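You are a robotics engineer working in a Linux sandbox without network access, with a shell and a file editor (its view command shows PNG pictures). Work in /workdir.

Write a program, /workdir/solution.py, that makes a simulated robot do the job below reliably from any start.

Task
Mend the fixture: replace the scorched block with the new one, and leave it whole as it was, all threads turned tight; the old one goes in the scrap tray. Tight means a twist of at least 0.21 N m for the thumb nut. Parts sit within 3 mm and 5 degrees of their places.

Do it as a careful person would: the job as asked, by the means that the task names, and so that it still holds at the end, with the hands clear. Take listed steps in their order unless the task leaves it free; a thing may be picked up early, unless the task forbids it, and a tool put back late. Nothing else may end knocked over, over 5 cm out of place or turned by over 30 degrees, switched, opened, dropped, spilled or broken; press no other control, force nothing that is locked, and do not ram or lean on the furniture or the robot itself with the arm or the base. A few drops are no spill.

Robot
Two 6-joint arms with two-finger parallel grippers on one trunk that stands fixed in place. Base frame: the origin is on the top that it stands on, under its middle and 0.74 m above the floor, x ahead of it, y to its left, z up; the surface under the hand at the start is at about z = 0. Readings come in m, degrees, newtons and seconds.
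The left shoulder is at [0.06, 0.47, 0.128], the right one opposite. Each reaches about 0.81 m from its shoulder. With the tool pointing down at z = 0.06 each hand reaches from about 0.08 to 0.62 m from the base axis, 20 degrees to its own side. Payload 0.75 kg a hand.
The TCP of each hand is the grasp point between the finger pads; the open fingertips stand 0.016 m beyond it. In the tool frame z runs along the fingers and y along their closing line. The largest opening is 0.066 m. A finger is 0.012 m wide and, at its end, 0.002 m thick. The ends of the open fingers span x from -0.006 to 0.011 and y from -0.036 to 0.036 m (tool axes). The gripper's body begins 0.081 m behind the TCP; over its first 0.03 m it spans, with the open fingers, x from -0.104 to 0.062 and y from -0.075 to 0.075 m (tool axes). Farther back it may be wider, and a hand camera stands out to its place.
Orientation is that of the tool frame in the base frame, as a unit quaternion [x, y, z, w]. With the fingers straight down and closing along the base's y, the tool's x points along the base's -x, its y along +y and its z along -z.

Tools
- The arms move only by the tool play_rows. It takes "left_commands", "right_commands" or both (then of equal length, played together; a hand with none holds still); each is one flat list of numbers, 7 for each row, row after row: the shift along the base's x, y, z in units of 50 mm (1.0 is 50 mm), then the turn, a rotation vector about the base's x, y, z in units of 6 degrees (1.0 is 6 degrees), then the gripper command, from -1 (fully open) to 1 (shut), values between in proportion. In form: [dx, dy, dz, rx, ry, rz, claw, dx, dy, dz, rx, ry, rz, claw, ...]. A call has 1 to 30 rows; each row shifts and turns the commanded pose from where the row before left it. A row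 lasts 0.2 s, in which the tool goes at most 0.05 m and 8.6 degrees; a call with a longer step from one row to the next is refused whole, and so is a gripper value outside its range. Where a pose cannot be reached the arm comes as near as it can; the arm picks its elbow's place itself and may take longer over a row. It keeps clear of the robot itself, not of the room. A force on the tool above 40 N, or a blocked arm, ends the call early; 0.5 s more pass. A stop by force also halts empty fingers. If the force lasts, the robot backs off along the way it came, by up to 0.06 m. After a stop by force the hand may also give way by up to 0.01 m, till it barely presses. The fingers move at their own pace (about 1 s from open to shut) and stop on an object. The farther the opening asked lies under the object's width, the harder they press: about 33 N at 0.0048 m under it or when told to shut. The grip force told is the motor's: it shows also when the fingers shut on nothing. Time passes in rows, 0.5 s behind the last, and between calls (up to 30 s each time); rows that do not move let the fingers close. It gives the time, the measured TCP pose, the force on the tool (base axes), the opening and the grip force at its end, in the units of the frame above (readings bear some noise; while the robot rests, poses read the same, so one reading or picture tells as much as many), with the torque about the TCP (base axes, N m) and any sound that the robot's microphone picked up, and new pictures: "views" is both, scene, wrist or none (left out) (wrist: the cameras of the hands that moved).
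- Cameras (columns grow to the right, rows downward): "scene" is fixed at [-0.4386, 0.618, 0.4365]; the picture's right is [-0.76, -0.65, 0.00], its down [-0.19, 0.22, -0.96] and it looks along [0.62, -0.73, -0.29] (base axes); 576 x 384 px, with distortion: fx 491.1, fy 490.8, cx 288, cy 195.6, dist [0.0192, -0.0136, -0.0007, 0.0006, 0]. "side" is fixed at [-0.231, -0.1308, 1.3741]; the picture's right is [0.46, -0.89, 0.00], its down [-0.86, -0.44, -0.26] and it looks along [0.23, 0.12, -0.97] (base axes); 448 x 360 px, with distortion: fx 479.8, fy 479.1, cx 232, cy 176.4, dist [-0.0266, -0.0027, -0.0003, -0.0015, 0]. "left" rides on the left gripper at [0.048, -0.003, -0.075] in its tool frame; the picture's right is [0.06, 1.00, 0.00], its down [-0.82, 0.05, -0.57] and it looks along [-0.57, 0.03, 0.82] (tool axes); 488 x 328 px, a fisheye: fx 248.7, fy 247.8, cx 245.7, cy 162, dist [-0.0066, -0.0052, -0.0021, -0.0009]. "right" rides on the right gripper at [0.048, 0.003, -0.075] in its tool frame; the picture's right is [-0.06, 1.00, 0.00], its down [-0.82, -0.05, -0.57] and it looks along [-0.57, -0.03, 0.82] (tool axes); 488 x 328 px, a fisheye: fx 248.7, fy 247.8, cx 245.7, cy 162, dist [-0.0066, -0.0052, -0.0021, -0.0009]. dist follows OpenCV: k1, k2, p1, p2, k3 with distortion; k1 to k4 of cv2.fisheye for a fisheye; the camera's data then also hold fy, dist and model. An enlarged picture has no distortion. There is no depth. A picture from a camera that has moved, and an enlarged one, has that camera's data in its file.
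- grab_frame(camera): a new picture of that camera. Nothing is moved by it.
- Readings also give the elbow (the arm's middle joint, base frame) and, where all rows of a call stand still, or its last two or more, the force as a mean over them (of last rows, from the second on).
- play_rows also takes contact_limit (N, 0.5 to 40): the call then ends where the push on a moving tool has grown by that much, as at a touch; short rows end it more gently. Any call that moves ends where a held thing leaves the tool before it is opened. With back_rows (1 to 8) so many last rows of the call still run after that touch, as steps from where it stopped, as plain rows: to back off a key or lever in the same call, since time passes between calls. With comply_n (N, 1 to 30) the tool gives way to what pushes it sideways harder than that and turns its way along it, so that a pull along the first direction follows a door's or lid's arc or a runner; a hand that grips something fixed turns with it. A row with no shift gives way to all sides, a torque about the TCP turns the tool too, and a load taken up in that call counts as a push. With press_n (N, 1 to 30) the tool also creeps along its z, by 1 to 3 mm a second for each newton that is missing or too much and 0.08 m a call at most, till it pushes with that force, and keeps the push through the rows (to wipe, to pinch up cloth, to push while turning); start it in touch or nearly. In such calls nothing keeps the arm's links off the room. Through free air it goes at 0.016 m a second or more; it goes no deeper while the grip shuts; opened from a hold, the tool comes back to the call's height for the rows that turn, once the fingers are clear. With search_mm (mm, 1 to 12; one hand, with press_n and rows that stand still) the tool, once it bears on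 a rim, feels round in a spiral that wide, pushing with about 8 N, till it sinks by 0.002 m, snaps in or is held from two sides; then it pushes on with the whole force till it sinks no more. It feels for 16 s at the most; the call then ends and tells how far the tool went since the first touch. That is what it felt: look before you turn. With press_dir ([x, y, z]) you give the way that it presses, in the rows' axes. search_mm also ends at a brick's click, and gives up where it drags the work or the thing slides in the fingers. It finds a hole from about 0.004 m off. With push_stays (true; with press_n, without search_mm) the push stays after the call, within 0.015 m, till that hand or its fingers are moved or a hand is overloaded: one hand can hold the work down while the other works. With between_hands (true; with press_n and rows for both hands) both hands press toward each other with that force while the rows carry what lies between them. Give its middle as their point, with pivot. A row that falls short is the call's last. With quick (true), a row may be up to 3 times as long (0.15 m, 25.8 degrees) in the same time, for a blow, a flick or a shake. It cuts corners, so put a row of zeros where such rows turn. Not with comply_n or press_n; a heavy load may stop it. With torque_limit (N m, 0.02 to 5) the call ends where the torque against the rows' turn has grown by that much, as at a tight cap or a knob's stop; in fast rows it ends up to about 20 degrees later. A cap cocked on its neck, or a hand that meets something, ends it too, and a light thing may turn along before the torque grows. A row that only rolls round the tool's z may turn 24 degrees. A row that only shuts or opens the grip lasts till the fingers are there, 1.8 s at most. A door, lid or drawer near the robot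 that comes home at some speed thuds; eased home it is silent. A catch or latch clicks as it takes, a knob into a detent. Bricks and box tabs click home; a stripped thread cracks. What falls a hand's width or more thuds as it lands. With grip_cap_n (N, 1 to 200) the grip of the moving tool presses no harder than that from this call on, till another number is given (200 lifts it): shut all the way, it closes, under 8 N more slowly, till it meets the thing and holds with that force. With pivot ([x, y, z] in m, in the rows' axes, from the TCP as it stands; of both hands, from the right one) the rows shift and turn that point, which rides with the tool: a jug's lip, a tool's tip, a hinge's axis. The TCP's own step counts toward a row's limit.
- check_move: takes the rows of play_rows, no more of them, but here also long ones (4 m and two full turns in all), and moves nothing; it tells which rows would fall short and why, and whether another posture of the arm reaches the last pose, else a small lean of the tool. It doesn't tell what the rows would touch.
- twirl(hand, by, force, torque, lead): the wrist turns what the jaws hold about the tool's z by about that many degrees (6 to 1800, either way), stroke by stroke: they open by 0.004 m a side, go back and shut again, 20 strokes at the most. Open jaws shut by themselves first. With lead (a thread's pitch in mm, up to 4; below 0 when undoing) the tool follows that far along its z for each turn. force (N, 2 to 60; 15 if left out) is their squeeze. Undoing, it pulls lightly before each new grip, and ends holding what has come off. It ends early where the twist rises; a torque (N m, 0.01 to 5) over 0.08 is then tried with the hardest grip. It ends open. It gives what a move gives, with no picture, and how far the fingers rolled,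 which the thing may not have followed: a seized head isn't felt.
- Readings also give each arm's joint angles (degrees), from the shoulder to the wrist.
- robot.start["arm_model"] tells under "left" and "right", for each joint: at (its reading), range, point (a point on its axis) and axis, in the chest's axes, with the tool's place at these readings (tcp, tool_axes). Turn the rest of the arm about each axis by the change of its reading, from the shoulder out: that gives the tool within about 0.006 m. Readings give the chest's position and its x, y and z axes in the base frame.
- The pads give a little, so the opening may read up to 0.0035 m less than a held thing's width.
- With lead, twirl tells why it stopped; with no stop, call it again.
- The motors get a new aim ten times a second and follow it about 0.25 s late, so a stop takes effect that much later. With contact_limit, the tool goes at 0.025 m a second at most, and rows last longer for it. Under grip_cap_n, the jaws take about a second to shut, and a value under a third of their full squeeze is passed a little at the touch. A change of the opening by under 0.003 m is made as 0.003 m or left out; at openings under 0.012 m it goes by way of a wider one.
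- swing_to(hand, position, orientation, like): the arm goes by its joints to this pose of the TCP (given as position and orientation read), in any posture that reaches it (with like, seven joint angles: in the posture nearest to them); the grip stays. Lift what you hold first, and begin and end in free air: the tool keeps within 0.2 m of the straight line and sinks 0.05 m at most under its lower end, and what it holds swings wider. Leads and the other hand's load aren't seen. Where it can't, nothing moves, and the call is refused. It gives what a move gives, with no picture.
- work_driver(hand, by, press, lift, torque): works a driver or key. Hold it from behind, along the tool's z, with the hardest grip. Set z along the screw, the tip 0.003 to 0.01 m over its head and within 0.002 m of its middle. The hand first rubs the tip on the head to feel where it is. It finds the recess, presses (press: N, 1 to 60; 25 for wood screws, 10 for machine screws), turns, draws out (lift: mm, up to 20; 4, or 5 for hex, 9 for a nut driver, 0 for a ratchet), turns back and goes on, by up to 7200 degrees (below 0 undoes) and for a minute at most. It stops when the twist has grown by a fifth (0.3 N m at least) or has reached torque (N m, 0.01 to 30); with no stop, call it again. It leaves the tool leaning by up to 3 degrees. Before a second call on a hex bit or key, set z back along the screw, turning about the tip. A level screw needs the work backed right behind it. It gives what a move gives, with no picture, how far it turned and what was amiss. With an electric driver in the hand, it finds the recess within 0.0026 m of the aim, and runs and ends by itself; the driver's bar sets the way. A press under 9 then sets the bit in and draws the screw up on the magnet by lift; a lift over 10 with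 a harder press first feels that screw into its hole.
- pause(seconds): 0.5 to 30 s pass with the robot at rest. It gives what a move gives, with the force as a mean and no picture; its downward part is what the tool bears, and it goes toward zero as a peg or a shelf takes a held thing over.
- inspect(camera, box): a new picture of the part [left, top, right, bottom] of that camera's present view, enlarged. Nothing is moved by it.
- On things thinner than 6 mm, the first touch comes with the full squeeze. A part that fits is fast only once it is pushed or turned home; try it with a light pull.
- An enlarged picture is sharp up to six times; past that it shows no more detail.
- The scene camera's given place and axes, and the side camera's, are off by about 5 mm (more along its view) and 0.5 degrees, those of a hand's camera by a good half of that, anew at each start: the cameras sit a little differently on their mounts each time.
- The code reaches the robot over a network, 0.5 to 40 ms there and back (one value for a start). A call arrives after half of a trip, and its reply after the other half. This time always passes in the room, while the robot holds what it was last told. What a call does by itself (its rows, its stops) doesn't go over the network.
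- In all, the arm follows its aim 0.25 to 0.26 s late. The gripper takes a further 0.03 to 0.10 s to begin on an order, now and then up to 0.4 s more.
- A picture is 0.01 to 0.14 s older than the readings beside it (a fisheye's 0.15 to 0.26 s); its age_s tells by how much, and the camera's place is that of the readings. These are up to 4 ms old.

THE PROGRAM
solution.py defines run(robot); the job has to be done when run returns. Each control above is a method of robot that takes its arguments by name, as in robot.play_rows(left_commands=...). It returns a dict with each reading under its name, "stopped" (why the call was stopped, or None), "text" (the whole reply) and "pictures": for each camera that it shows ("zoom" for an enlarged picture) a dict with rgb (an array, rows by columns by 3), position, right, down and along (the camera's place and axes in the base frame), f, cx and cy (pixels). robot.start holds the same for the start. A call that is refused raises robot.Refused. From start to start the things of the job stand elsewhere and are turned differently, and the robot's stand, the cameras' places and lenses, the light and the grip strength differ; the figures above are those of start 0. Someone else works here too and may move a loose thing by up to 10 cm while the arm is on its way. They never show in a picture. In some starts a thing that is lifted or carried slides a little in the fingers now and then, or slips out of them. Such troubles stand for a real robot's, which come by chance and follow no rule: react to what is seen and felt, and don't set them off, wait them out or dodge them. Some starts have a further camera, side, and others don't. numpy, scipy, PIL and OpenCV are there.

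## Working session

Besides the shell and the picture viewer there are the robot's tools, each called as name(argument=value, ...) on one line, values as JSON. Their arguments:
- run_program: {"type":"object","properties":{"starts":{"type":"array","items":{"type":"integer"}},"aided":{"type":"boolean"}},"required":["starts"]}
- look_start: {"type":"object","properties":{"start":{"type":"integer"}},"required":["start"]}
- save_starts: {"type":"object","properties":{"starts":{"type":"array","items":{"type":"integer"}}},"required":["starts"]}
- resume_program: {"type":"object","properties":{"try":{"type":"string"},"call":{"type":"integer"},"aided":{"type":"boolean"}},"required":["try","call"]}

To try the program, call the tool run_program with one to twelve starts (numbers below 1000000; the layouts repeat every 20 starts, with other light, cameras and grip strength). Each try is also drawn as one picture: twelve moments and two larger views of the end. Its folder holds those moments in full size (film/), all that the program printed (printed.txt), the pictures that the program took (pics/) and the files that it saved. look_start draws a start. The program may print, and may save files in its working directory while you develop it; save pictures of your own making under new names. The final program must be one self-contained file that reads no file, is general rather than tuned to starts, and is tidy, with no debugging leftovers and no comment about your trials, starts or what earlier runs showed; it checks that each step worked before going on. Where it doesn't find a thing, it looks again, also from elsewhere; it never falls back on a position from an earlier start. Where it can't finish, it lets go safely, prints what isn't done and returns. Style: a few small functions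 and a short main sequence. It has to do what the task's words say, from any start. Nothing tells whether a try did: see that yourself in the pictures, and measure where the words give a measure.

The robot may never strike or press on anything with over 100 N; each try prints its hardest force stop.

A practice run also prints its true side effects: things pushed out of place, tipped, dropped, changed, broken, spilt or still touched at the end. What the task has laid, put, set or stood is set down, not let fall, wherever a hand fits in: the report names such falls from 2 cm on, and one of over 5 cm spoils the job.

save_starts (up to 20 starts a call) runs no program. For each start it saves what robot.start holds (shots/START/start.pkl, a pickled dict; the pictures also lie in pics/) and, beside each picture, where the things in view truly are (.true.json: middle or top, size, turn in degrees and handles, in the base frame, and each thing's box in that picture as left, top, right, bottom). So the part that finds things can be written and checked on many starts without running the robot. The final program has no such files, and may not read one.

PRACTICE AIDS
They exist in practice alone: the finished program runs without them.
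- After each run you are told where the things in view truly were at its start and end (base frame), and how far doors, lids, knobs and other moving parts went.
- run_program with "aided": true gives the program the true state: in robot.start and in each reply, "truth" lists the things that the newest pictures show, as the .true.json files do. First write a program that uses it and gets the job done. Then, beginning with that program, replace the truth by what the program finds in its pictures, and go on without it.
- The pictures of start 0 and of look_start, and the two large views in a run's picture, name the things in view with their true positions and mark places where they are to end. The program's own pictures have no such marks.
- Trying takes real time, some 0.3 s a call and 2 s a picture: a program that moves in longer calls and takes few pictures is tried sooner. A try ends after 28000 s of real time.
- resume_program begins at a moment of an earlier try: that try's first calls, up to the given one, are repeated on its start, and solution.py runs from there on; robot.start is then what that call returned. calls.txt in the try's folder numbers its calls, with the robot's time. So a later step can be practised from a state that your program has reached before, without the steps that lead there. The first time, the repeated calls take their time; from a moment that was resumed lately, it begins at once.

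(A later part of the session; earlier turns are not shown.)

```bash
cd /workdir; cat p/e_job.py; cat tmp/x4.py
```

```text
# ---------------------------------------------------------------- finding things

def seek(hand, part, shape=None, lookouts=None, turns=range(-90, 90, 15)):
    """Search for a thing that stands upright, from each of the hand's lookouts in turn."""
    shape, scene = shape or [(part.solids, np.eye(4))], bodies(hand.parts, part)
    for lookout in lookouts or hand.lookouts:
        hand.travel(lookout)
        view = hand.view()
        for T in likely_places(view, shape, part.size, [yaw(a) for a in turns], scene):
            D, match = fit(view, [(s, T @ S) for s, S in shape], view.fingers + scene, T[:3, 3], spread(8, 8, 2.5, 6))
            patch = Patch(view, scene, carry(D @ T, part.middle), 1.3 * part.size[1] + .01)
            note(' spot', part.name, '%.2f' % match, mm((D @ T)[:3, 3]), round(heading(D @ T))); show(hand, view)  #D
            if match > .4 and patch.detail_gain([(s, D @ T @ S) for s, S in shape]) > 120:
                return D @ T
    raise Mishap(f"the {part.name} is not to be found")


def find_fixture(hands):
    """The fixture's pose, from where both hands see themselves to be next to it."""
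    shape = [(SHAPES[name], pose([0, y * MM, z * MM])) for name, y, z in [("fixture", 0, 0)] + STACK]
    places = [seek(hand, Part("fixture"), shape) for hand in hands]
    seen = [inv(place) @ hand.T for place, hand in zip(places, hands)]
    a, b = (seen[0] - seen[1])[:3, 3], (hands[0].T - hands[1].T)[:3, 3]
    R = turn([0, 0, np.arctan2(b[1], b[0]) - np.arctan2(a[1], a[0])])
    T = flat(pose(np.mean([hand.T[:3, 3] - R @ S[:3, 3] for hand, S in zip(hands, seen)], 0), R))
    for hand, S in zip(hands, seen):
        hand.learn(T @ S, spread(4, 4, .7, .7))
        note('fixture', mm(T[:3, 3]), heading(T), np.degrees(hand.errors[:6]))  #D
    return T


def sight(hand, part, doubt):
    """Look at a loose part where it is expected. Tells whether it is there."""
    T, match = hand.measure(hand.view(), part, spread(3, 2, .7, 2) * doubt)
    moved = gap(part.T, T)
    if match > .5 and abs(moved[2]) < .009 * doubt:
        part.T = part.posed(carry(T, part.middle), turn([0, 0, moved[5]]) @ part.T[:3, :3])
    else:
        part.lose()
    return part.T is not None


def hover(hand, room, place):
    """Bring the camera near that place, above it if possible. Tells whether the arm could."""
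    options, body = [], hand_points(hand.width)
    for a, b, lean in product(range(-120, 121, 40), range(0, 360, 45), (0, 15, 30)):
        T = pose(place, yaw(b) @ pitch(lean) @ yaw(a - b) @ hand.facing) @ pose([.015, 0, -.18])
        if room.beside(carry(hand.over(T), body)) > .015:
            options.append((-lean - abs(a) / 10, hand.over(T)))
    best = hand.choose(options)
    if best:
        hand.travel(best[1])
    return bool(best)


def sightings(hand, part, scene, room):
    """Places where the lost part may be: where it was last, then what is seen from ever farther away."""
    if part.last is not None:
        yield part.last
    for lookout in [hand.over(hand.T)] + hand.lookouts:
        hand.travel(lookout)
        view = hand.view()
        show(hand, view)  #D
        found = [identify(hand.close_up(place, 2 * part.size[1]), scene, room, part, place)
                 for place in likely_spots(view, scene, part)]
        yield from (carry(T, part.middle) for T in found if T is not None)


def search(hands, part):
    """Find a lost part, however it lies."""
    scene = bodies(hands[0].parts, part)
    room = Room(scene)
    for seeker in hands:
        seeker.rise()
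        seeker.grip(.066)
        for place in sightings(seeker, part, scene, room):
            hand = min(hands, key=lambda h: h.distance(place) - .06 * (h is seeker))
            if hover(hand, room, place):
                view = hand.close_up(place, 2 * part.size[1])
                part.T = identify(view, scene, room, part, place)
                show(hand, view)  #D
                if part.T is not None:
                    return
    raise Mishap(f"the {part.name} is not to be found")


# ---------------------------------------------------------------- planning

def holds(part):
    """Where the fingers may shut on the part: a point, a turn of the usual closing line, the width there."""
    ends = [(part.middle + [0, s * .074, 0], np.eye(3), .035) for s in SIDES if part.long]
    return [(part.middle, np.eye(3), part.width)] + ends + [
        (part.middle, across, part.thickness) for across in (ON_SIDE, ON_SIDE.T)]


def righted(part, grasp):
    """The part's axes, as near to upright as a hand that holds it so can lean over the table.
    The bridge would not get from its side onto its feet, so that is laid on its back."""
    back = -grasp[2, :3]
    if part.name == "bridge" and abs(back[0]) > .7:
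        return turn([0, np.radians(90 + LEAN) * -np.sign(back[0]), 0])
    return turn(unit(np.cross(back, [0, 0, 1])) * np.radians(max(0, slant(back[2]) - LEAN)))


def swung(part, tool, T):
    """The pose that the part takes when it is lifted. A long one that lies on its back
    and is held by one end is let swing down between the fingers."""
    if not (part.long and T[2, 2] < -.5 and norm((tool - T)[:2, 3]) > .05):
        return T
    tip = backed(tool, -.01)[:3, 3]
    return min((nudge(np.r_[0, 0, 0, s * SWING * tool[:3, 1]], tip) @ T for s in SIDES), key=part.foot)


def leaning_grip(point, axes, span, floor):
    """The tool's pose with its fingertips as far past that point as the floor allows."""
    corner = .008 * abs(axes[2, 0]) + (span / 2 + .006) * abs(axes[2, 1])
    depth = (point[2] - corner - floor - MM) / -axes[2, 2]
    return pose(point, axes) @ pose([-2.5 * MM, 0, np.clip(depth, 0, .012) - .016])


def ways_to_grip(hand, part, room):
    """Options for taking a loose part: merit, tool's pose, part's pose, width, opening and whether
    it is the proper grip from above. The others serve to move the part or to turn it upright."""
    floor, settles = part.foot(part.T), 15 if part.long or part.name == "sleeve" else 50
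    for symmetry, (k, (point, across, span)), skew in product(part.symmetries, enumerate(holds(part)), range(-180, 180, 6)):
        T = part.posed(carry(part.T, part.middle), part.T[:3, :3] @ symmetry)
        axes, proper = T[:3, :3] @ across @ pitch(skew) @ hand.facing, k == skew == 0
        lean = slant(-axes[2, 2])
        if lean > LEAN + 4:
            continue
        tool = hand.gripping(part, T) if proper else leaning_grip(carry(T, point), axes, span, floor)
        tilt = slant(righted(part, inv(tool) @ swung(part, tool, T))[2, 2])
        cost = (not proper) * (1.5 + max(0, tilt - settles) / 30) + lean / 100 + norm(axes - hand.facing) / 10 + 4 * abs(point[1])
        for spare in (.022, .009):
            opening = min(span + spare, .066)
            free = room.beside(carry(raised(tool, 3 * MM + max(0, -floor)), hand_points(opening)))
            if free > 0:
                yield 20 * spare - cost - 3 * MM / free, tool, T, span, opening, proper


def free_place(hand, part, grasp, taker):
    """A place on the table with room for the part and the hand, in easy reach of the hand that takes it next."""
    kept = [(p.solids, p.berth) for p in hand.parts if p.mounted and p.berth is not None]
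    room = Room(bodies(hand.parts, hand.held) + kept)
    places = grid(np.arange(-.12, .34, .01), hand.side * np.arange(-.06, .4, .01))
    cost = .03 * norm(places - part.seat[:3, 3], axis=1) + .15 * np.maximum(0, np.abs(places[:, 0] - .125) - .135)
    cost += .3 * np.maximum(0, .15 - norm(places, axis=1))
    cost += sum(.5 * np.maximum(0, np.abs(h.distance(places) - .36) - .15) for h in {hand, taker})
    options = []
    for a in range(-180, 180, 15):
        T = pose(axes=yaw(a) @ righted(part, grasp))
        T = raised(T, -part.foot(T))
        tool = T @ inv(grasp)
        shadow = carry(T, part.points[::2]) * [1, 1, 0] + [0, 0, 2 * MM]
        body = np.maximum(carry(tool, hand_points(part.width + .016)), [-1, -1, 2 * MM])
        free = np.minimum(room.beside(shadow, places) - .008, room.beside(body, places))
        merit = np.minimum(free, .03) - cost - .003 * norm(tool[:3, :3] - hand.facing)
        options += [(merit[k], pose(places[k]) @ tool, pose(places[k]) @ T)
                    for k in np.argsort(-merit)[:40] if free[k] > 3 * MM]
    best = hand.choose(options)
    if not best:
        raise Mishap(f"there is no room for the {part.name}")
    return best[2]


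# ---------------------------------------------------------------- handling parts

def gate(hand, part):
    """Where a part comes to and leaves the fixture: over its seat, or a block beside the posts."""
    aside = np.array([-.05, .014 * hand.side, 0]) * ("block" in part.name)
    return at_height(part.seat @ pose(aside), CLEAR)


def regrip(hand, nut, wrist):
    """Open the fingers, wind the wrist to that angle, centre it on the nut and shut them again."""
    hand.grip(nut.width + .013)
    hand.roll(wrist)
    hand.settle(pose(raised(nut.T, nut.hold)[:3, 3], yaw(heading(hand.T) + 180) @ DOWN), 1.5 * MM)
    hand.shut(nut, nut.width)


def unscrew(hand, nut):
    """Turn the nut back, stroke by stroke, until a light pull lifts it."""
    for _ in range(14):
        regrip(hand, nut, -SWEEP)
        hand.roll(SWEEP, LEAD)
        out = (nut.T - nut.seat)[2, 3] + LEAD
        nut.T = raised(nut.seat, min(out, THREAD))
        note('stroke', mm(out), hand.width, hand.twist, mm(hand.T[:3, 3] - nut.seat[:3, 3]))  #D
        if out > THREAD and hand.pull(.012):
            return
    raise Mishap("a nut does not come off")


def dismount(hand, part):
    """Take a part from its seat and lift it clear."""
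    hand.travel(hand.gripping(part, gate(hand, part)))
    hand.grip(part.width + .008)
    hand.look()
    goal = hand.gripping(part, part.T)
    hand.glide(raised(goal, .022), .02)
    hand.look()
    hand.settle(goal)
    if part.name == "nut":
        unscrew(hand, part)
    hand.shut(part, part.width)
    hand.held, hand.grasp, part.mounted = part, inv(hand.gripping(part, np.eye(4))), False
    if "block" in part.name:
        hand.glide(raised(hand.T, .018), .008)
        hand.glide(hand.bringing(gate(hand, part)), .015)
    else:
        hand.glide(at_height(hand.T, CLEAR + part.hold), .008)
    if part.name == "nut":
        hand.roll(-20 * hand.side)
    hand.check_grasp()


def pick_up(hand, part, goal, T, span, opening, proper):
    """Take a loose part in the way chosen, aiming afresh on the way down."""
    part.T, grasp = T, inv(goal) @ T
    hand.travel(hand.over(backed(goal, .035)))
    hand.grip(opening)
    for height, doubt in ((.055, 3), (0, 1)):
        hand.glide(raised(backed(part.T @ inv(grasp), .025), height), .02)
        if not sight(hand, part, doubt):
            raise Mishap(f"the {part.name} is not where it was")
    hand.settle(part.T @ inv(grasp), 1.2 * MM)
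    hanging = swung(part, goal, T)
    hand.shut(part, span, 200 if hanging is T else SOFT)
    hand.held, hand.grasp = part, inv(goal) @ hanging
    hand.rise()
    if hanging is not T:
        snap(hand, part)  #D
        hand.shut(part, span)
    if proper:
        hand.check_grasp()


def set_down(hand, part, place):
    """Lower the held part at that place until it touches, and let go. Tells whether it has stayed so."""
    goal = hand.bringing(place)
    hand.travel(hand.over(goal))
    hand.glide(raised(goal, .03), .02)
    hand.glide(raised(goal, .012), .01)
    hand.lower(goal, .014 + .16 * part.long * abs(place[2, 1]))
    hand.let_go()
    part.T = pose(at_height(part.T, place[2, 3])[:3, 3], place[:3, :3])
    hand.glide(backed(hand.T, .035), .012)
    return sight(hand, part, 1.5)


def fetch(hands, part):
    """Get the part, upright, into one of these hands, the first if possible. Gives that hand."""
    both_hands = [hands[0], hands[0].other]
    if part.mounted:
        dismount(hands[0], part)
        return hands[0]
    for _ in range(6):
        if part.T is None:
            search(both_hands, part)
        room = Room(bodies(hands[0].parts, part))
        for hand in both_hands:
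            way = hand.distance(part.T[:3, 3]) < .66 and hand.choose(ways_to_grip(hand, part, room))
            if way:
                break
        else:
            raise Mishap(f"the {part.name} cannot be gripped where it lies")
        pick_up(hand, part, *way[1:])
        if way[-1] and hand in hands:
            return hand
        set_down(hand, part, free_place(hand, part, hand.grasp, hand if hand in hands else hands[0]))
        part.lose()
    raise Mishap(f"the {part.name} does not come upright")


def feed(hand, part, rest):
    """Lower the held part over its posts or into its pocket. Where it catches,
    lift it a little and try again, each time a little farther to one side."""
    catch = part.entry
    for k in range(14):
        line = pose(yaw(137.5 * k)[0] * .6 * MM * max(k - 1, 0) ** .5) @ rest
        hand.glide(hand.bringing(at_height(line, catch + 9 * MM)), .015)
        hand.look()
        hand.settle(hand.bringing(at_height(line, catch + 2.5 * MM)), .8 * MM)
        note('  dab', k, mm((line - rest)[:3, 3]), 'from', mm(gap(at_height(line, catch), hand.T @ hand.grasp)[:3]), np.degrees(gap(line, hand.T @ hand.grasp)[3:]).round(1))  #D
        catch = rest[2, 3] + hand.lower(hand.bringing(line), 6 * MM)
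        note('LOWERED', part.name, k, mm(catch - rest[2, 3]), mm(catch - part.entry))  #D
        if catch < rest[2, 3] + 2.5 * MM:
            return
    raise Mishap(f"the {part.name} does not go down to its seat")


def seated(hand, part):
    """Look whether the part is on its seat; a nut may be anywhere along its thread."""
    part.lose()
    slack = THREAD / 2 * (part.name == "nut")
    view = hand.look()
    part.T = raised(part.seat, slack)
    T, match = hand.measure(view, part, spread(1, 1 + slack / MM, 1, 1))
    off, patch = gap(part.T, T), Patch(view, bodies(hand.parts, part), T[:3, 3], part.size[1] + .02)
    part.mounted = (match > .42 and patch.colour_gain([(part.solids, T)]) > -150
                    and norm(off[:2]) < 2.6 * MM and abs(off[2]) < 2 * MM + slack and norm(off[3:]) < .07)
    note('SEATED', part.name, part.mounted, mm(gap(part.seat, T)[:3]), '%.2f' % match, round(patch.colour_gain([(part.solids, T)])))  #D
    part.T = raised(part.T, off[2] * (slack > 0)) if part.mounted else None
    return part.mounted


def tighten(hand, nut):
    """Run the nut down in whole strokes, then in small steps until the wrist feels it tight."""
    checkpoint('tighten', hand, nut)  #D
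    for _ in range(12):
        regrip(hand, nut, SWEEP)
        out = (nut.T - nut.seat)[2, 3] - LEAD
        nut.T = raised(nut.seat, max(out, 0))
        for angle in np.linspace(SWEEP, -SWEEP, 2 if out > 2 * MM else 22)[1:]:
            hand.roll(angle, (raised(nut.T, nut.hold) - hand.T)[2, 3])
            note('stroke', mm(out), round(angle), hand.width, hand.twist, mm(hand.T[:3, 3] - nut.seat[:3, 3]), hand.load)  #D
            if hand.twist > TIGHT and hand.rest() > TIGHT:
                note('TIGHT', hand.twist)  #D
                hand.let_go()
                hand.glide(raised(hand.T, .025), .012)
                hand.roll(-20 * hand.side)
                if seated(hand, nut) and (nut.T - nut.seat)[2, 3] < 2.5 * MM:
                    return
                raise Mishap("a nut has jammed above its seat")
    raise Mishap("a nut does not get tight")


# ---------------------------------------------------------------- the steps of the job

def take_off(hands, part):
    hand = fetch(hands, part)
    if not set_down(hand, part, free_place(hand, part, hand.grasp, hand)):
        raise Mishap(f"the {part.name} has not stayed where it was put")


def scrap(hands, part):
    tray = next(p for p in hands[0].parts if p.name == "tray")
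    tray.T = flat(seek(hands[0], tray))
    hand = fetch(hands, part)
    places = [tray.T @ pose([x, y, 4 * MM], yaw(a)) for x in (0, -.01, .01) for y in (0, -.02, .02) for a in (-90, 90)]
    best = hand.choose((-norm(T - tray.T, axis=0)[3] - abs(heading(T)) / 1e4, hand.bringing(T), T) for T in places)
    if not (best and set_down(hand, part, best[2])):
        raise Mishap(f"the {part.name} does not stand in the tray")
    tray.T = flat(seek(hand, tray))
    if (np.abs(carry(inv(tray.T), part.T[:3, 3])) > tray.size)[:2].any():
        raise Mishap("the tray has been moved")


def put_on(hands, part):
    hand = fetch(hands, part)
    hand.travel(hand.bringing(gate(hand, part)))
    hand.look()
    feed(hand, part, raised(part.seat, THREAD * (part.name == "nut")))
    hand.let_go()
    hand.glide(raised(hand.T, .025), .012)
    if not seated(hand, part):
        raise Mishap(f"the {part.name} is not on its seat")
    if part.name == "nut":
        tighten(hand, part)


def free_hand(hand):
    """Set down whatever the hand still holds, and raise it clear."""
    part = hand.held
    if part and hand.feels():
        set_down(hand, part, free_place(hand, part, hand.grasp, hand))
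    elif part or hand.claw == 1:
        hand.let_go()
    hand.rise()


def recover(hands, part):
    """After a mishap, free the hands and see whether the part is on its seat or has to be searched for."""
    hand = hands[0]
    free_hand(hand.other)
    free_hand(hand)
    part.lose()
    if norm((part.last - part.seat[:3, 3])[:2]) < .03:
        hand.travel(hand.gripping(part, gate(hand, part)))
        hand.grip(.066)
        with suppress(Mishap):
            seated(hand, part)


def able(hands, part):
    """The hands that reach the part's seat; first the one on its side of the fixture, or the nearer one."""
    stretch = {hand: hand.distance(hand.gripping(part, gate(hand, part))[:3, 3]) for hand in hands}
    aside = (part.seat - hands[0].parts[0].T)[1, 3] + .012
    return sorted((hand for hand in hands if stretch[hand] <= max(.53, min(stretch.values()))),
                  key=lambda hand: stretch[hand] - aside * hand.side)


def perform(step, hands, part):
    """Do one step of the job; begin it afresh after a mishap."""
    hands[0].tried, hands[0].other.tried = [], []
    checkpoint(step.__name__, *hands, part)  #D
    for attempt in range(7):
        try:
            if attempt:
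                recover(hands, part)
            return step(hands, part)
        except Mishap as trouble:
            print("Mishap:", trouble)
            note('MISHAP', trouble); checkpoint('mishap', hands[0], part); snap(hands[0], part)  #D
    raise Mishap(f"too many mishaps with the {part.name}")


# ---------------------------------------------------------------- the job

def survey(hands, parts):
    """Find the things of the job. Gives the old block, the new one and the parts that hold it down."""
    left, right = hands
    for hand in hands:
        hand.calibrate()
    place = find_fixture(hands)
    old, *stack = [Part(name, place @ pose([0, y * MM, z * MM]), True) for name, y, z in STACK]
    new, tray, leaflet, trunk = Part("new block", old.seat), Part("tray"), Part("leaflet"), Part("robot")
    parts += [Part("fixture", place, True), old, *stack, new, tray, leaflet, trunk]
    trunk.T = np.eye(4)
    new.T, tray.T = flat(seek(left, new)), flat(seek(right, tray))
    with suppress(Mishap):
        leaflet.T = flat(seek(left, leaflet, [(LEAFLET_FACE, np.eye(4))], left.lookouts[::-1], range(-24, 25, 8)))
    return old, new, stack


def mend(hands, parts):
    left, right = hands
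    old, new, stack = survey(hands, parts)
    for part in stack:
        if part.long:
            hand = able(hands, part)[0]
            part.berth = free_place(hand, part, inv(hand.gripping(part, np.eye(4))), hand)
    for part in reversed(stack):
        perform(take_off, able(hands, part), part)
    perform(scrap, [right], old)
    perform(put_on, [left] + [right] * (right in able(hands, new)), new)
    for part in stack:
        perform(put_on, able(hands, part), part)


def run(robot):
    parts = []
    hands = left, right = [Hand(robot, name, parts) for name in ("left", "right")]
    left.other, right.other = right, left
    STATE.update(hands=hands)  #D
    try:
        mend(hands, parts)
    except Mishap as trouble:
        print("Not done:", trouble)
        note('FAILED', trouble)  #D
    for hand in hands:
        hand.retire()
    snap(hands[0])  #D

DROPS, UPTO = ('nut', 'bridge'), 5
_set_down, DONE = set_down, set()
def set_down(hand, part, place):
    if part.name in DROPS and id(part) not in DONE:
        DONE.add(id(part)); rng = STATE['rng']
        A, B = hand.T, hand.over(hand.bringing(place)); u = rng.uniform(.2, 1)
        hand.glide(nudge(gap(A, B) * u, A[:3, 3]) @ A); note('DROP', part.name, '%.2f' % u, mm(hand.T[:3, 3]))
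        hand.claw = -1.; hand.glide(nudge(gap(A, B) * min(1, u + .4), A[:3, 3]) @ A); hand.grip(0); hand.robot.pause(seconds=1)
        raise Mishap('practice drop')
    ok = _set_down(hand, part, place)
    if place[2, 2] < .99: snap(hand, part)
    return ok
_lower = Hand.lower
def lower(self, goal, beyond):
    if goal[2, 2] > -.95: snap(self, self.held)
    return _lower(self, goal, beyond)
Hand.lower = lower
def mend(hands, parts):
    global SOFT
    rng = STATE['rng'] = np.random.default_rng(int(hands[0].robot.start['left_position'][0] * 1e4)); SOFT = float(rng.choice([2, 3, 4, 6])); note('SOFT', SOFT)
    old, new, stack = survey(hands, parts)
    for part in stack:
        if part.long:
            hand = able(hands, part)[0]
            part.berth = free_place(hand, part, inv(hand.gripping(part, np.eye(4))), hand)
    for step, hs, part in ([(take_off, able(hands, p), p) for p in stack[::-1]] + [(scrap, hands[1:], old), (take_off, hands[:1], new)])[:UPTO]:
        try: perform(step, hs, part); note('RESULT ok', part.name)
        except Mishap as e:
            note('RESULT FAILED', part.name); [free_hand(h) for h in hands]; part.mounted = False
        snap(hs[0], part)
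print = lambda *a, **k: __import__('builtins').print(*a, **k) if k or a[0] != 'Mishap:' else None
```

```bash
cd /workdir; cat p/d_arm.py; cat p/z_dev.py
```

```text
# ---------------------------------------------------------------- moving

DOWN = np.diag([-1., 1, -1])
JOINTS = [0, 1, 3, 4, 5, 6]
STRETCHED = .1  # the least bend of the elbow, in radians
ROW = np.repeat([.05, np.radians(6)], 3)
SHARP = spread(.4, .5, .15, .15)  # how well one look at the fixture places the hand
DRIFT = np.diag(np.r_[[1e-4] * 3, [7e-4] * 3, [1.5e-4] * 3] ** 2)
LEAN = 42  # degrees that the hand can lean with its fingertips at the table
CLEAR = .158  # what is carried passes over everything with its foot at this height


class Arm:
    """One arm. The errors of its six joint readings and of its shoulder's place are learnt from
    the camera by a Kalman filter. Its commands make up for the sag and friction of its joints."""

    def __init__(self, robot, name):
        self.robot, self.name, self.side = robot, name, 1 if name == "left" else -1
        model, chest = robot.start["arm_model"][name], robot.start["chest position"]
        self.q0 = np.radians(model["at"])[JOINTS]
        self.points = np.array(model["point"])[JOINTS] + chest
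        self.axes = unit(np.array(model["axis"])[JOINTS])
        self.limits = np.radians(model["range"])[JOINTS].T + [[.05], [-.05]]
        tool_axes = Rotation.from_matrix(np.transpose(model["tool_axes"])).as_matrix()
        self.T0 = pose(np.add(model["tcp"], chest), tool_axes)
        self.errors, self.cov = np.zeros(9), np.diag(np.r_[[.02] * 3, [.04] * 3, .008, .008, .003] ** 2)
        self.claw = -1.
        self.read(robot.start)
        self.restart()

    def restart(self):
        """At the start and after a stop, the robot's command is the one that holds the arm as it is."""
        self.bias = np.zeros(6)
        self.command = self.aim(self.q, np.array([0, .25, .25, 0, 0, 0]))

    def forward(self, q):
        """The tool's pose at these joint angles, and its Jacobian."""
        T, points, axes = np.eye(4), [], []
        for point, axis, angle in zip(self.points, self.axes, q - self.q0):
            points.append(carry(T, point))
            axes.append(T[:3, :3] @ axis)
            T = T @ nudge(np.r_[0, 0, 0, axis * angle], point)
        T = T @ self.T0
        return T, np.c_[np.cross(axes, T[:3, 3] - np.array(points)), axes].T

    def inverse(self, goal, q):
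        for _ in range(40):
            T, J = self.forward(q)
            step = solve(J.T @ J + 1e-5 * np.eye(6), J.T @ gap(T, goal))
            if q[2] == STRETCHED and step[2] < 0:
                step = solve(J.T @ J + np.diag([1e-5, 1e-5, 1e9, 1e-5, 1e-5, 1e-5]), J.T @ gap(T, goal))
            q = q + step / max(1, norm(step) / .3)
            q[2] = max(q[2], STRETCHED)
            if norm(step) < 1e-5:
                break
        return q

    def read(self, reply):
        place, quaternion, angles, self.width, force, torque = (
            reply[f"{self.name}_{key}"] for key in
            ("position", "orientation", "joint angles", "gripper_width", "force", "torque"))
        reading = pose(place, Rotation.from_quat(quaternion).as_matrix())
        self.q = self.inverse(reading, np.radians(angles)[JOINTS])
        self.load, self.twist = force[2], torque[2]
        self.o = reply  #D

    def true_pose(self, q):
        """Where the tool truly is at these joint readings, as far as is known."""
        return pose(self.errors[6:]) @ self.forward(q + self.errors[:6])[0]

    @property
    def T(self):
        return self.true_pose(self.q)

    def distance(self, places):
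        """How far the places are from the shoulder's axis."""
        return norm((places - self.points[0])[..., :2], axis=-1)

    def joints(self, goal, near):
        """The joint readings at which the tool is truly at the goal."""
        return self.inverse(pose(-self.errors[6:]) @ goal, near + self.errors[:6]) - self.errors[:6]

    def doubt(self):
        """How the errors bear on the tool's pose, and the covariance that this gives it."""
        H = np.c_[self.forward(self.q + self.errors[:6])[1], np.eye(6, 3)]
        return H, H @ self.cov @ H.T

    def learn(self, seen, sigma):
        """Take in that the tool has been seen at this pose."""
        H, cov = self.doubt()
        gain = self.cov @ H.T @ inv(cov + np.diag(sigma ** 2))
        self.errors = self.errors + gain @ gap(self.T, seen)
        self.cov = self.cov - gain @ H @ self.cov + DRIFT

    def aim(self, q, effort=0):
        """The command that brings the joints to q; effort, from -1 to 1, is against friction."""
        reach = norm((self.forward(q)[0][:3, 3] - self.points[0])[:2])
        sag = np.radians([0, 2.9 * reach - .3, .43, 0, 0, 0])
        friction = np.radians([.15, 1.85 * reach, .38, .12, .2, .17])
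        return self.forward(q + self.bias - sag + effort * friction)[0]

    def play(self, commands, rolling=False, **options):
        """Play one row for each commanded pose. Gives the reason if the robot stopped early."""
        rows = []
        for T in commands:
            row, self.command = gap(self.command, T) / ROW, T
            n = int(max(norm(row[:3]), norm(row[3:]) / 1.4 * (not rolling))) + 1
            rows += [*(row / n).tolist(), self.claw] * n
        for k in range(0, len(rows), 7 * 30):
            reply = self.robot.play_rows(**{self.name + "_commands": rows[k:k + 7 * 30]}, **options)
            self.read(reply)
            if reply["stopped"]:
                note('STOPPED', reply['stopped'], '|', extra(reply))  #D
                self.restart()
                return reply["stopped"]

    def line(self, start, goal, q, step):
        """The joint readings along the straight way between two poses."""
        way, path = gap(start, goal), [q]
        n = int(max(norm(way[:3]) / step, np.degrees(norm(way[3:])) / max(6, 200 * step))) + 1
        for i in range(1, n + 1):
            path.append(self.joints(nudge(way * i / n, start[:3, 3]) @ start, path[-1]))

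    def reaches(self, *goals):
        """Whether the arm could go straight to each of these poses in turn."""
        start, q, command, rows = self.T, self.q, self.command, []
        for goal in goals:
            path = self.line(start, goal, q, .08)[1:]
            start, q = goal, path[-1]
            if (path != path.clip(*self.limits)).any() or norm(gap(self.true_pose(q), goal)) > 2 * MM:
                return False
            rows += [*(gap(command, self.aim(q)) / ROW).tolist(), self.claw]
            command = self.aim(q)
        with suppress(self.robot.Refused):
            return "every row is in reach" in self.robot.check_move(**{self.name + "_commands": rows})["text"]

    def glide(self, goal, step=.03, learn=.2):
        """Go straight to the goal. Gives by how much the tool has missed it."""
        way = gap(self.T, goal)  #D
        path, effort, commands = self.line(self.T, goal, self.q, step), 0, []
        for last, q in zip(path, path[1:]):
            effort = np.clip(effort + np.degrees(q - last) / .2, -1, 1)
            commands.append(self.aim(q, effort))
        stopped = self.play(commands + commands[-1:])
        self.robot.log.append(('glide', dict(hand=self.name, goal=q, q=self.q, effort=effort, bias=self.bias.copy(), learn=learn, way=way), None))  #D
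        note('   glide', mm(way[:3]), 'miss', mm((self.T - goal)[:3, 3]), 'z %.1f' % (self.T[2, 3] * 1e3), 'F', self.o[self.name + '_force'])  #D
        if stopped or norm((self.T - goal)[:3, 3]) > .035:
            raise Mishap(stopped or f"the {self.name} arm has fallen short")
        self.bias += learn * np.clip(q - self.q, -.01, .01)
        return (self.T - goal)[:3, 3]

    def settle(self, goal, within=MM):
        for _ in range(5):
            if norm(self.glide(goal, .01) * [1, 1, .7]) < within:
                break

    def lower(self, goal, beyond):
        """Feel the way down until something bears the hand, at most so far beyond the goal.
        Gives how far above the goal that is."""
        for z in np.arange(self.T[2, 3] - 3 * MM, goal[2, 3] - beyond, -2.5 * MM):
            self.glide(at_height(goal, z), learn=0)
            if self.load > 7:
                break
        return self.T[2, 3] - goal[2, 3]

    def pull(self, way):
        """Lift gently by that much. If something holds the hand back, return. Tells whether it came free."""
        start = self.T
        for z in np.linspace(0, way, 4)[1:]:
            self.glide(raised(start, z), learn=0)
            if self.load < -9:
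                self.glide(start, learn=0)
                return False
        return True

    def rest(self):
        self.read(self.robot.pause(seconds=.5))
        return self.twist

    def grip(self, opening, force=200):
        self.claw = float(np.clip(1 - opening / .033, -1, 1))
        self.play([self.command], grip_cap_n=force)

    def roll(self, to, rise=0.):
        """Turn the wrist to that angle, counted anticlockwise as seen from above."""
        q = self.joints(raised(self.T, rise), self.q)
        start = self.aim(q, np.clip(np.degrees(q - self.q) / .2, -1, 1))
        by = to - self.side * np.degrees(self.q[5])
        angles = np.linspace(0, -by, int(abs(by) / 23) + 2)
        return self.play([start @ pose(axes=yaw(a)) for a in angles], rolling=True)


class Hand(Arm):
    """An arm with its camera, and the part that it holds."""

    def __init__(self, robot, name, parts):
        super().__init__(robot, name)
        s = self.side
        self.parts, self.other, self.tried, self.gain = parts, None, [], 1
        self.held, self.grasp, self.span = None, None, 0
        self.facing = yaw(-90 * s) @ DOWN
        self.lookouts = [pose([x, s * y, z], yaw(-s * a) @ DOWN) for x, y, z, a in (
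            (.17, .35, .3, 90), (.14, .25, .27, 70), (.23, .17, .26, 80), (.2, .05, .28, 90),
            (-.05, .22, .27, 100), (.38, .26, .3, 80), (.36, .08, .31, 0), (.28, .1, .31, 0))]
        self.home, self.hub = self.lookouts[:2]
        along = unit(np.array([-.5738, .0347 * s, .8183]))
        down = unit(np.cross(along, [.0604 * s, .9982, 0]))
        self.mount = pose([.0475, -.0031 * s, -.0753], np.c_[np.cross(down, along), down, along])

    def over(self, T):
        """The same pose, but so high that the hand and what it holds pass over everything."""
        lowest = carry(T, hand_points(self.width))[:, 2].min()
        return raised(T, max(0, CLEAR - min(lowest, self.held.foot(T @ self.grasp) if self.held else 1)))

    def rise(self):
        if self.over(self.T)[2, 3] > self.T[2, 3] + .008:
            self.glide(self.over(self.T), .02)

    def retire(self):
        if norm((self.T - self.home)[:3, 3]) > .05:
            self.travel(self.home)

    def travel(self, goal):
        """Rise, then cross over to the goal, while the other hand keeps out of the way."""
        if goal is not self.home:
            self.other.retire()
        self.rise()
        if not self.reaches(goal) and self.reaches(self.hub, goal):
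            self.glide(self.over(self.hub))
        self.glide(goal)

    def choose(self, options):
        """Of these options, each a merit, a pose of the tool and more, the best one that the arm
        reaches and that has not been tried yet; or None."""
        self.other.retire()
        self.rise()
        patience = len(self.tried) + 60
        for option in sorted(options, key=first, reverse=True):
            goal = option[1]
            if len(self.tried) < patience and not any(norm((goal - T) * [1, 1, 1, 8]) < .13 for T in self.tried):
                self.tried.append(goal)
                if self.reaches(self.hub, self.over(backed(goal, .035)), goal):
                    note(' chosen', self.name, '%.3f' % option[0], mm(goal[:3, 3]), 'lean %d' % slant(-goal[2, 2]), 'heading %d' % heading(goal), 'refused', len(self.tried) + 59 - patience)  #D
                    return option

    def view(self, window=(84, 0, 408, 200)):
        """A picture taken at rest: the camera lags behind the readings."""
        self.rest()
        picture = self.robot.inspect(camera=self.name, box=[int(v) for v in window])["pictures"]["zoom"]
        if self.held:
            self.held.T = self.T @ self.grasp
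        fingers = [(FINGERS[s], self.T @ pose([0, s * self.width / 2, 0])) for s in SIDES]
        return View(picture, self.T @ self.mount, self.gain, fingers)

    def close_up(self, place, radius):
        """An enlarged view of what lies round that place."""
        lens, way = self.robot.start["pictures"][self.name], carry(inv(self.T @ self.mount), place)
        uv = [lens["cx"], lens["cy"]] + lens["f"] * np.arccos(unit(way)[2]) * unit(way[:2])
        half, corner = np.clip(lens["f"] * radius / norm(way), 50, 140), np.array(lens["rgb"].shape[1::-1])
        uv = uv.clip(0, corner)
        return self.view(np.r_[np.maximum(uv - half, 0), np.minimum(uv + half, corner)])

    def calibrate(self):
        """Learn the camera's colour cast from the table, and its place from the fingers."""
        self.glide(self.home)
        view = self.view((94, 30, 394, 320))
        upper = view.image[:250].reshape(-1, 3)
        greyish = (upper[:, 0] < 1.35 * upper[:, 1]) & (upper[:, 1] > .6 * upper[:, 1].mean())
        self.gain = 168 / np.median(upper[greyish], 0)
        view.image *= self.gain
        D, match = fit(view, view.fingers, [], view.T[:3, 3], spread(3, 3, .25, .25))
        note('calibrate', self.name, self.gain, '%.2f' % match, mm((inv(self.T) @ inv(D) @ view.T - self.mount)[:3, 3])); show(self, view)  #D
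        if match > .5:
            self.mount = inv(self.T) @ inv(D) @ view.T

    def measure(self, view, part, sigma):
        """The part's pose as the picture shows it, and how well it matches there."""
        others = view.fingers + bodies(self.parts, part)
        sigma = np.r_[sigma[:5], 1e-6] if part.round and abs(part.T[2, 2]) > .9 else sigma
        D, match = fit(view, bodies([part]), others, carry(part.T, part.size * [0, 0, 1]), sigma)
        note(' measure', part.name, '%.2f' % match, 'moved', mm(gap(part.T, D @ part.T)[:3]), np.degrees(gap(part.T, D @ part.T)[3:]).round(1), 'at', mm((D @ part.T)[:3, 3])); show(self, view)  #D
        return D @ part.T, match

    def look(self):
        """Take the hand's bearings from the fixture. Gives the view, placed by the fixture."""
        for _ in range(4):
            view = self.check_grasp() if self.held else self.view()
            others = view.fingers + bodies(p for p in self.parts if not p.mounted)
            D, match = fit(view, bodies(p for p in self.parts if p.mounted), others, self.T[:3, 3],
                           SHARP + 2 * np.sqrt(np.diag(self.doubt()[1])))
            note(' look', self.name, '%.2f' % match, mm(gap(self.T, inv(D) @ self.T)[:3]), np.degrees(gap(self.T, inv(D) @ self.T)[3:]).round(1)); show(self, view, D)  #D
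            if match > .55:
                view.T = inv(D) @ view.T
                self.learn(inv(D) @ self.T, SHARP)
                return view
            self.cov = 2 * self.cov + 12 * DRIFT
        raise Mishap("the fixture does not look as it should")

    def check_grasp(self):
        """See how the held part lies in the fingers. Gives the view."""
        view, part = self.view(), self.held
        for wider in (1, 3):
            T, match = self.measure(view, part, spread(2, 2, 3, 2) * wider)
            if match > .5 and self.feels():
                part.T, self.grasp = T, inv(self.T) @ T
                note('   grasp', mm(self.grasp[:3, 3]), np.degrees(self.grasp[:2, 2]).round(1), self.width)  #D
                return view
        raise Mishap(f"the {part.name} is not in the fingers as it should be")

    def feels(self):
        """Whether the fingers are shut on something of the width expected."""
        return self.claw == 1 and -min(7 * MM, .6 * self.span) < self.width - self.span < 2.5 * MM

    def shut(self, part, span, force=200):
        self.span = span
        self.grip(0, force)
        if not self.feels():
            raise Mishap(f"the fingers have missed the {part.name}")

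    def gripping(self, part, T):
        """The tool's pose for gripping the part from above. One whose seat is far off is held nearer to its end."""
        beyond = 0 if part.round else np.clip(self.distance(part.seat[:3, 3]) - .555, 0, .02)
        return T @ pose([0, self.side * beyond, part.hold], self.facing)

    def bringing(self, T):
        """The tool's pose that brings the held part to T."""
        return T @ inv(self.grasp)

    def let_go(self):
        if self.held:
            self.held.T = self.T @ self.grasp
        self.play([self.aim(self.q)])
        self.grip(self.width + .016)
        self.held = None




# ======================= development harness
import pickle, time, traceback, base64, zlib, io, sys
np.set_printoptions(precision=2, suppress=True, linewidth=200)
OUT = open('out.txt', 'w'); STATE = {}
def mm(v): return (np.asarray(v) * 1000).round(1)
def note(*a): r = STATE['robot']; print('%4d %5.0f' % (r.n, r.t), *a, file=OUT, flush=True)
def extra(o): return ' ; '.join(l for l in o['text'].split('\n') if not l.startswith(('left', 'right', 'chest', 't:', 'truth')))[:300]
class Log:
    def __init__(s, robot): s.r = robot; s.start = robot.start; s.Refused = robot.Refused; s.log = []; s.n = 0; s.t = 0
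    def __getattr__(s, name):
        def f(**k):
            o = getattr(s.r, name)(**k); s.n += 1; s.t = o.get('t', s.t)
            c = dict(o)
            if c.get('pictures'): c['pictures'] = {a: dict(p, rgb=cv2.imencode('.jpg', p['rgb'][:, :, ::-1], [1, 96, cv2.IMWRITE_JPEG_SAMPLING_FACTOR, cv2.IMWRITE_JPEG_SAMPLING_FACTOR_444])[1]) for a, p in c['pictures'].items()}
            s.log.append((name, dict(k, n=s.n), c))
            if name not in ('inspect', 'grab_frame') and extra(o) and not o.get('stopped') and 'every row' not in o['text']: note('TEXT', extra(o))
            return o
        return f
def show(hand, view, D=None):
    im = np.clip(view.image[:, :, ::-1], 0, 255).astype('u1').copy()
    for uv, res, w in getattr(view, 'last', []):
        for p, r, ww in zip(uv, res, w):
            cv2.circle(im, tuple(int(x) for x in np.round(p * 8)), 5, (0, 255, 0) if ww > 0 and abs(r) < 1 else (0, 0, 255), -1, cv2.LINE_AA, 3)
    r = STATE['robot']; cv2.imwrite('d%04d.jpg' % r.n, im)
    r.log.append(('show', dict(n=r.n, hand=hand.name, cam=view.T, T=hand.T, q=hand.q, D=D, gain=hand.gain, width=hand.width, held=hand.held and hand.held.name, parts=[(p.name, p.T, p.mounted) for p in hand.parts]), None))
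NAMES = {'nut': 'thumb nut', 'collar': 'thrust collar', 'sleeve': 'spacer sleeve', 'bridge': 'pressure bridge', 'plate': 'nest plate'}
def snap(hand, part=None):
    r = STATE['robot']; o = r.grab_frame(camera='scene'); cv2.imwrite('s%04d.jpg' % r.n, o['pictures']['scene']['rgb'][:, :, ::-1])
    for t in o.get('truth', []): (not part or t['name'] == NAMES.get(part.name, part.name)) and note('    truth', t['name'], t.get('centre'), t.get('yaw'), t.get('tilt'), t.get('foot_top_z'))
def checkpoint(name, *args):
    hands = STATE['hands']; parts = hands[0].parts; r = STATE['robot']
    note('=====', name, *[getattr(a, 'name', getattr(a, '__name__', '')) for a in args])
    r.log.append(('check', dict(n=r.n, name=name, hands=[{k: parts.index(v) if isinstance(v, Part) else v for k, v in h.__dict__.items() if k not in ('robot', 'parts', 'o', 'other')} for h in hands],
                                parts=[{k: v for k, v in p.__dict__.items() if k not in ('solids', 'points')} for p in parts]), None))
def restore(robot, c):
    parts = []
    for d in c['parts']: p = Part(d['name']); keep = {k: getattr(p, k) for k in ('width', 'hold', 'entry', 'size')}; p.__dict__.update(d, **keep); parts.append(p)
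    hands = []
    for d in c['hands']:
        h = Hand.__new__(Hand); h.__dict__.update(d, robot=robot, parts=parts, o=robot.start); h.held = None if h.held is None else parts[h.held]; hands.append(h)
    hands[0].other, hands[1].other = hands[::-1]; STATE['hands'] = hands; robot.n = c['n']
    return hands, parts
_run = run
def run(robot):
    robot = STATE['robot'] = Log(robot); t0 = time.time()
    try:
        if 'CHECK' in globals(): resume(*restore(robot, pickle.loads(zlib.decompress(base64.b64decode(CHECK)))))
        else: _run(robot)
    except Exception:
        note(traceback.format_exc()); print('CRASH', traceback.format_exc()[-300:])
    finally:
        pickle.dump(({k: v for k, v in robot.start.items() if k != 'pictures'}, robot.log), open('log.pkl', 'wb'))
        print('real %.0f s' % (time.time() - t0))
```

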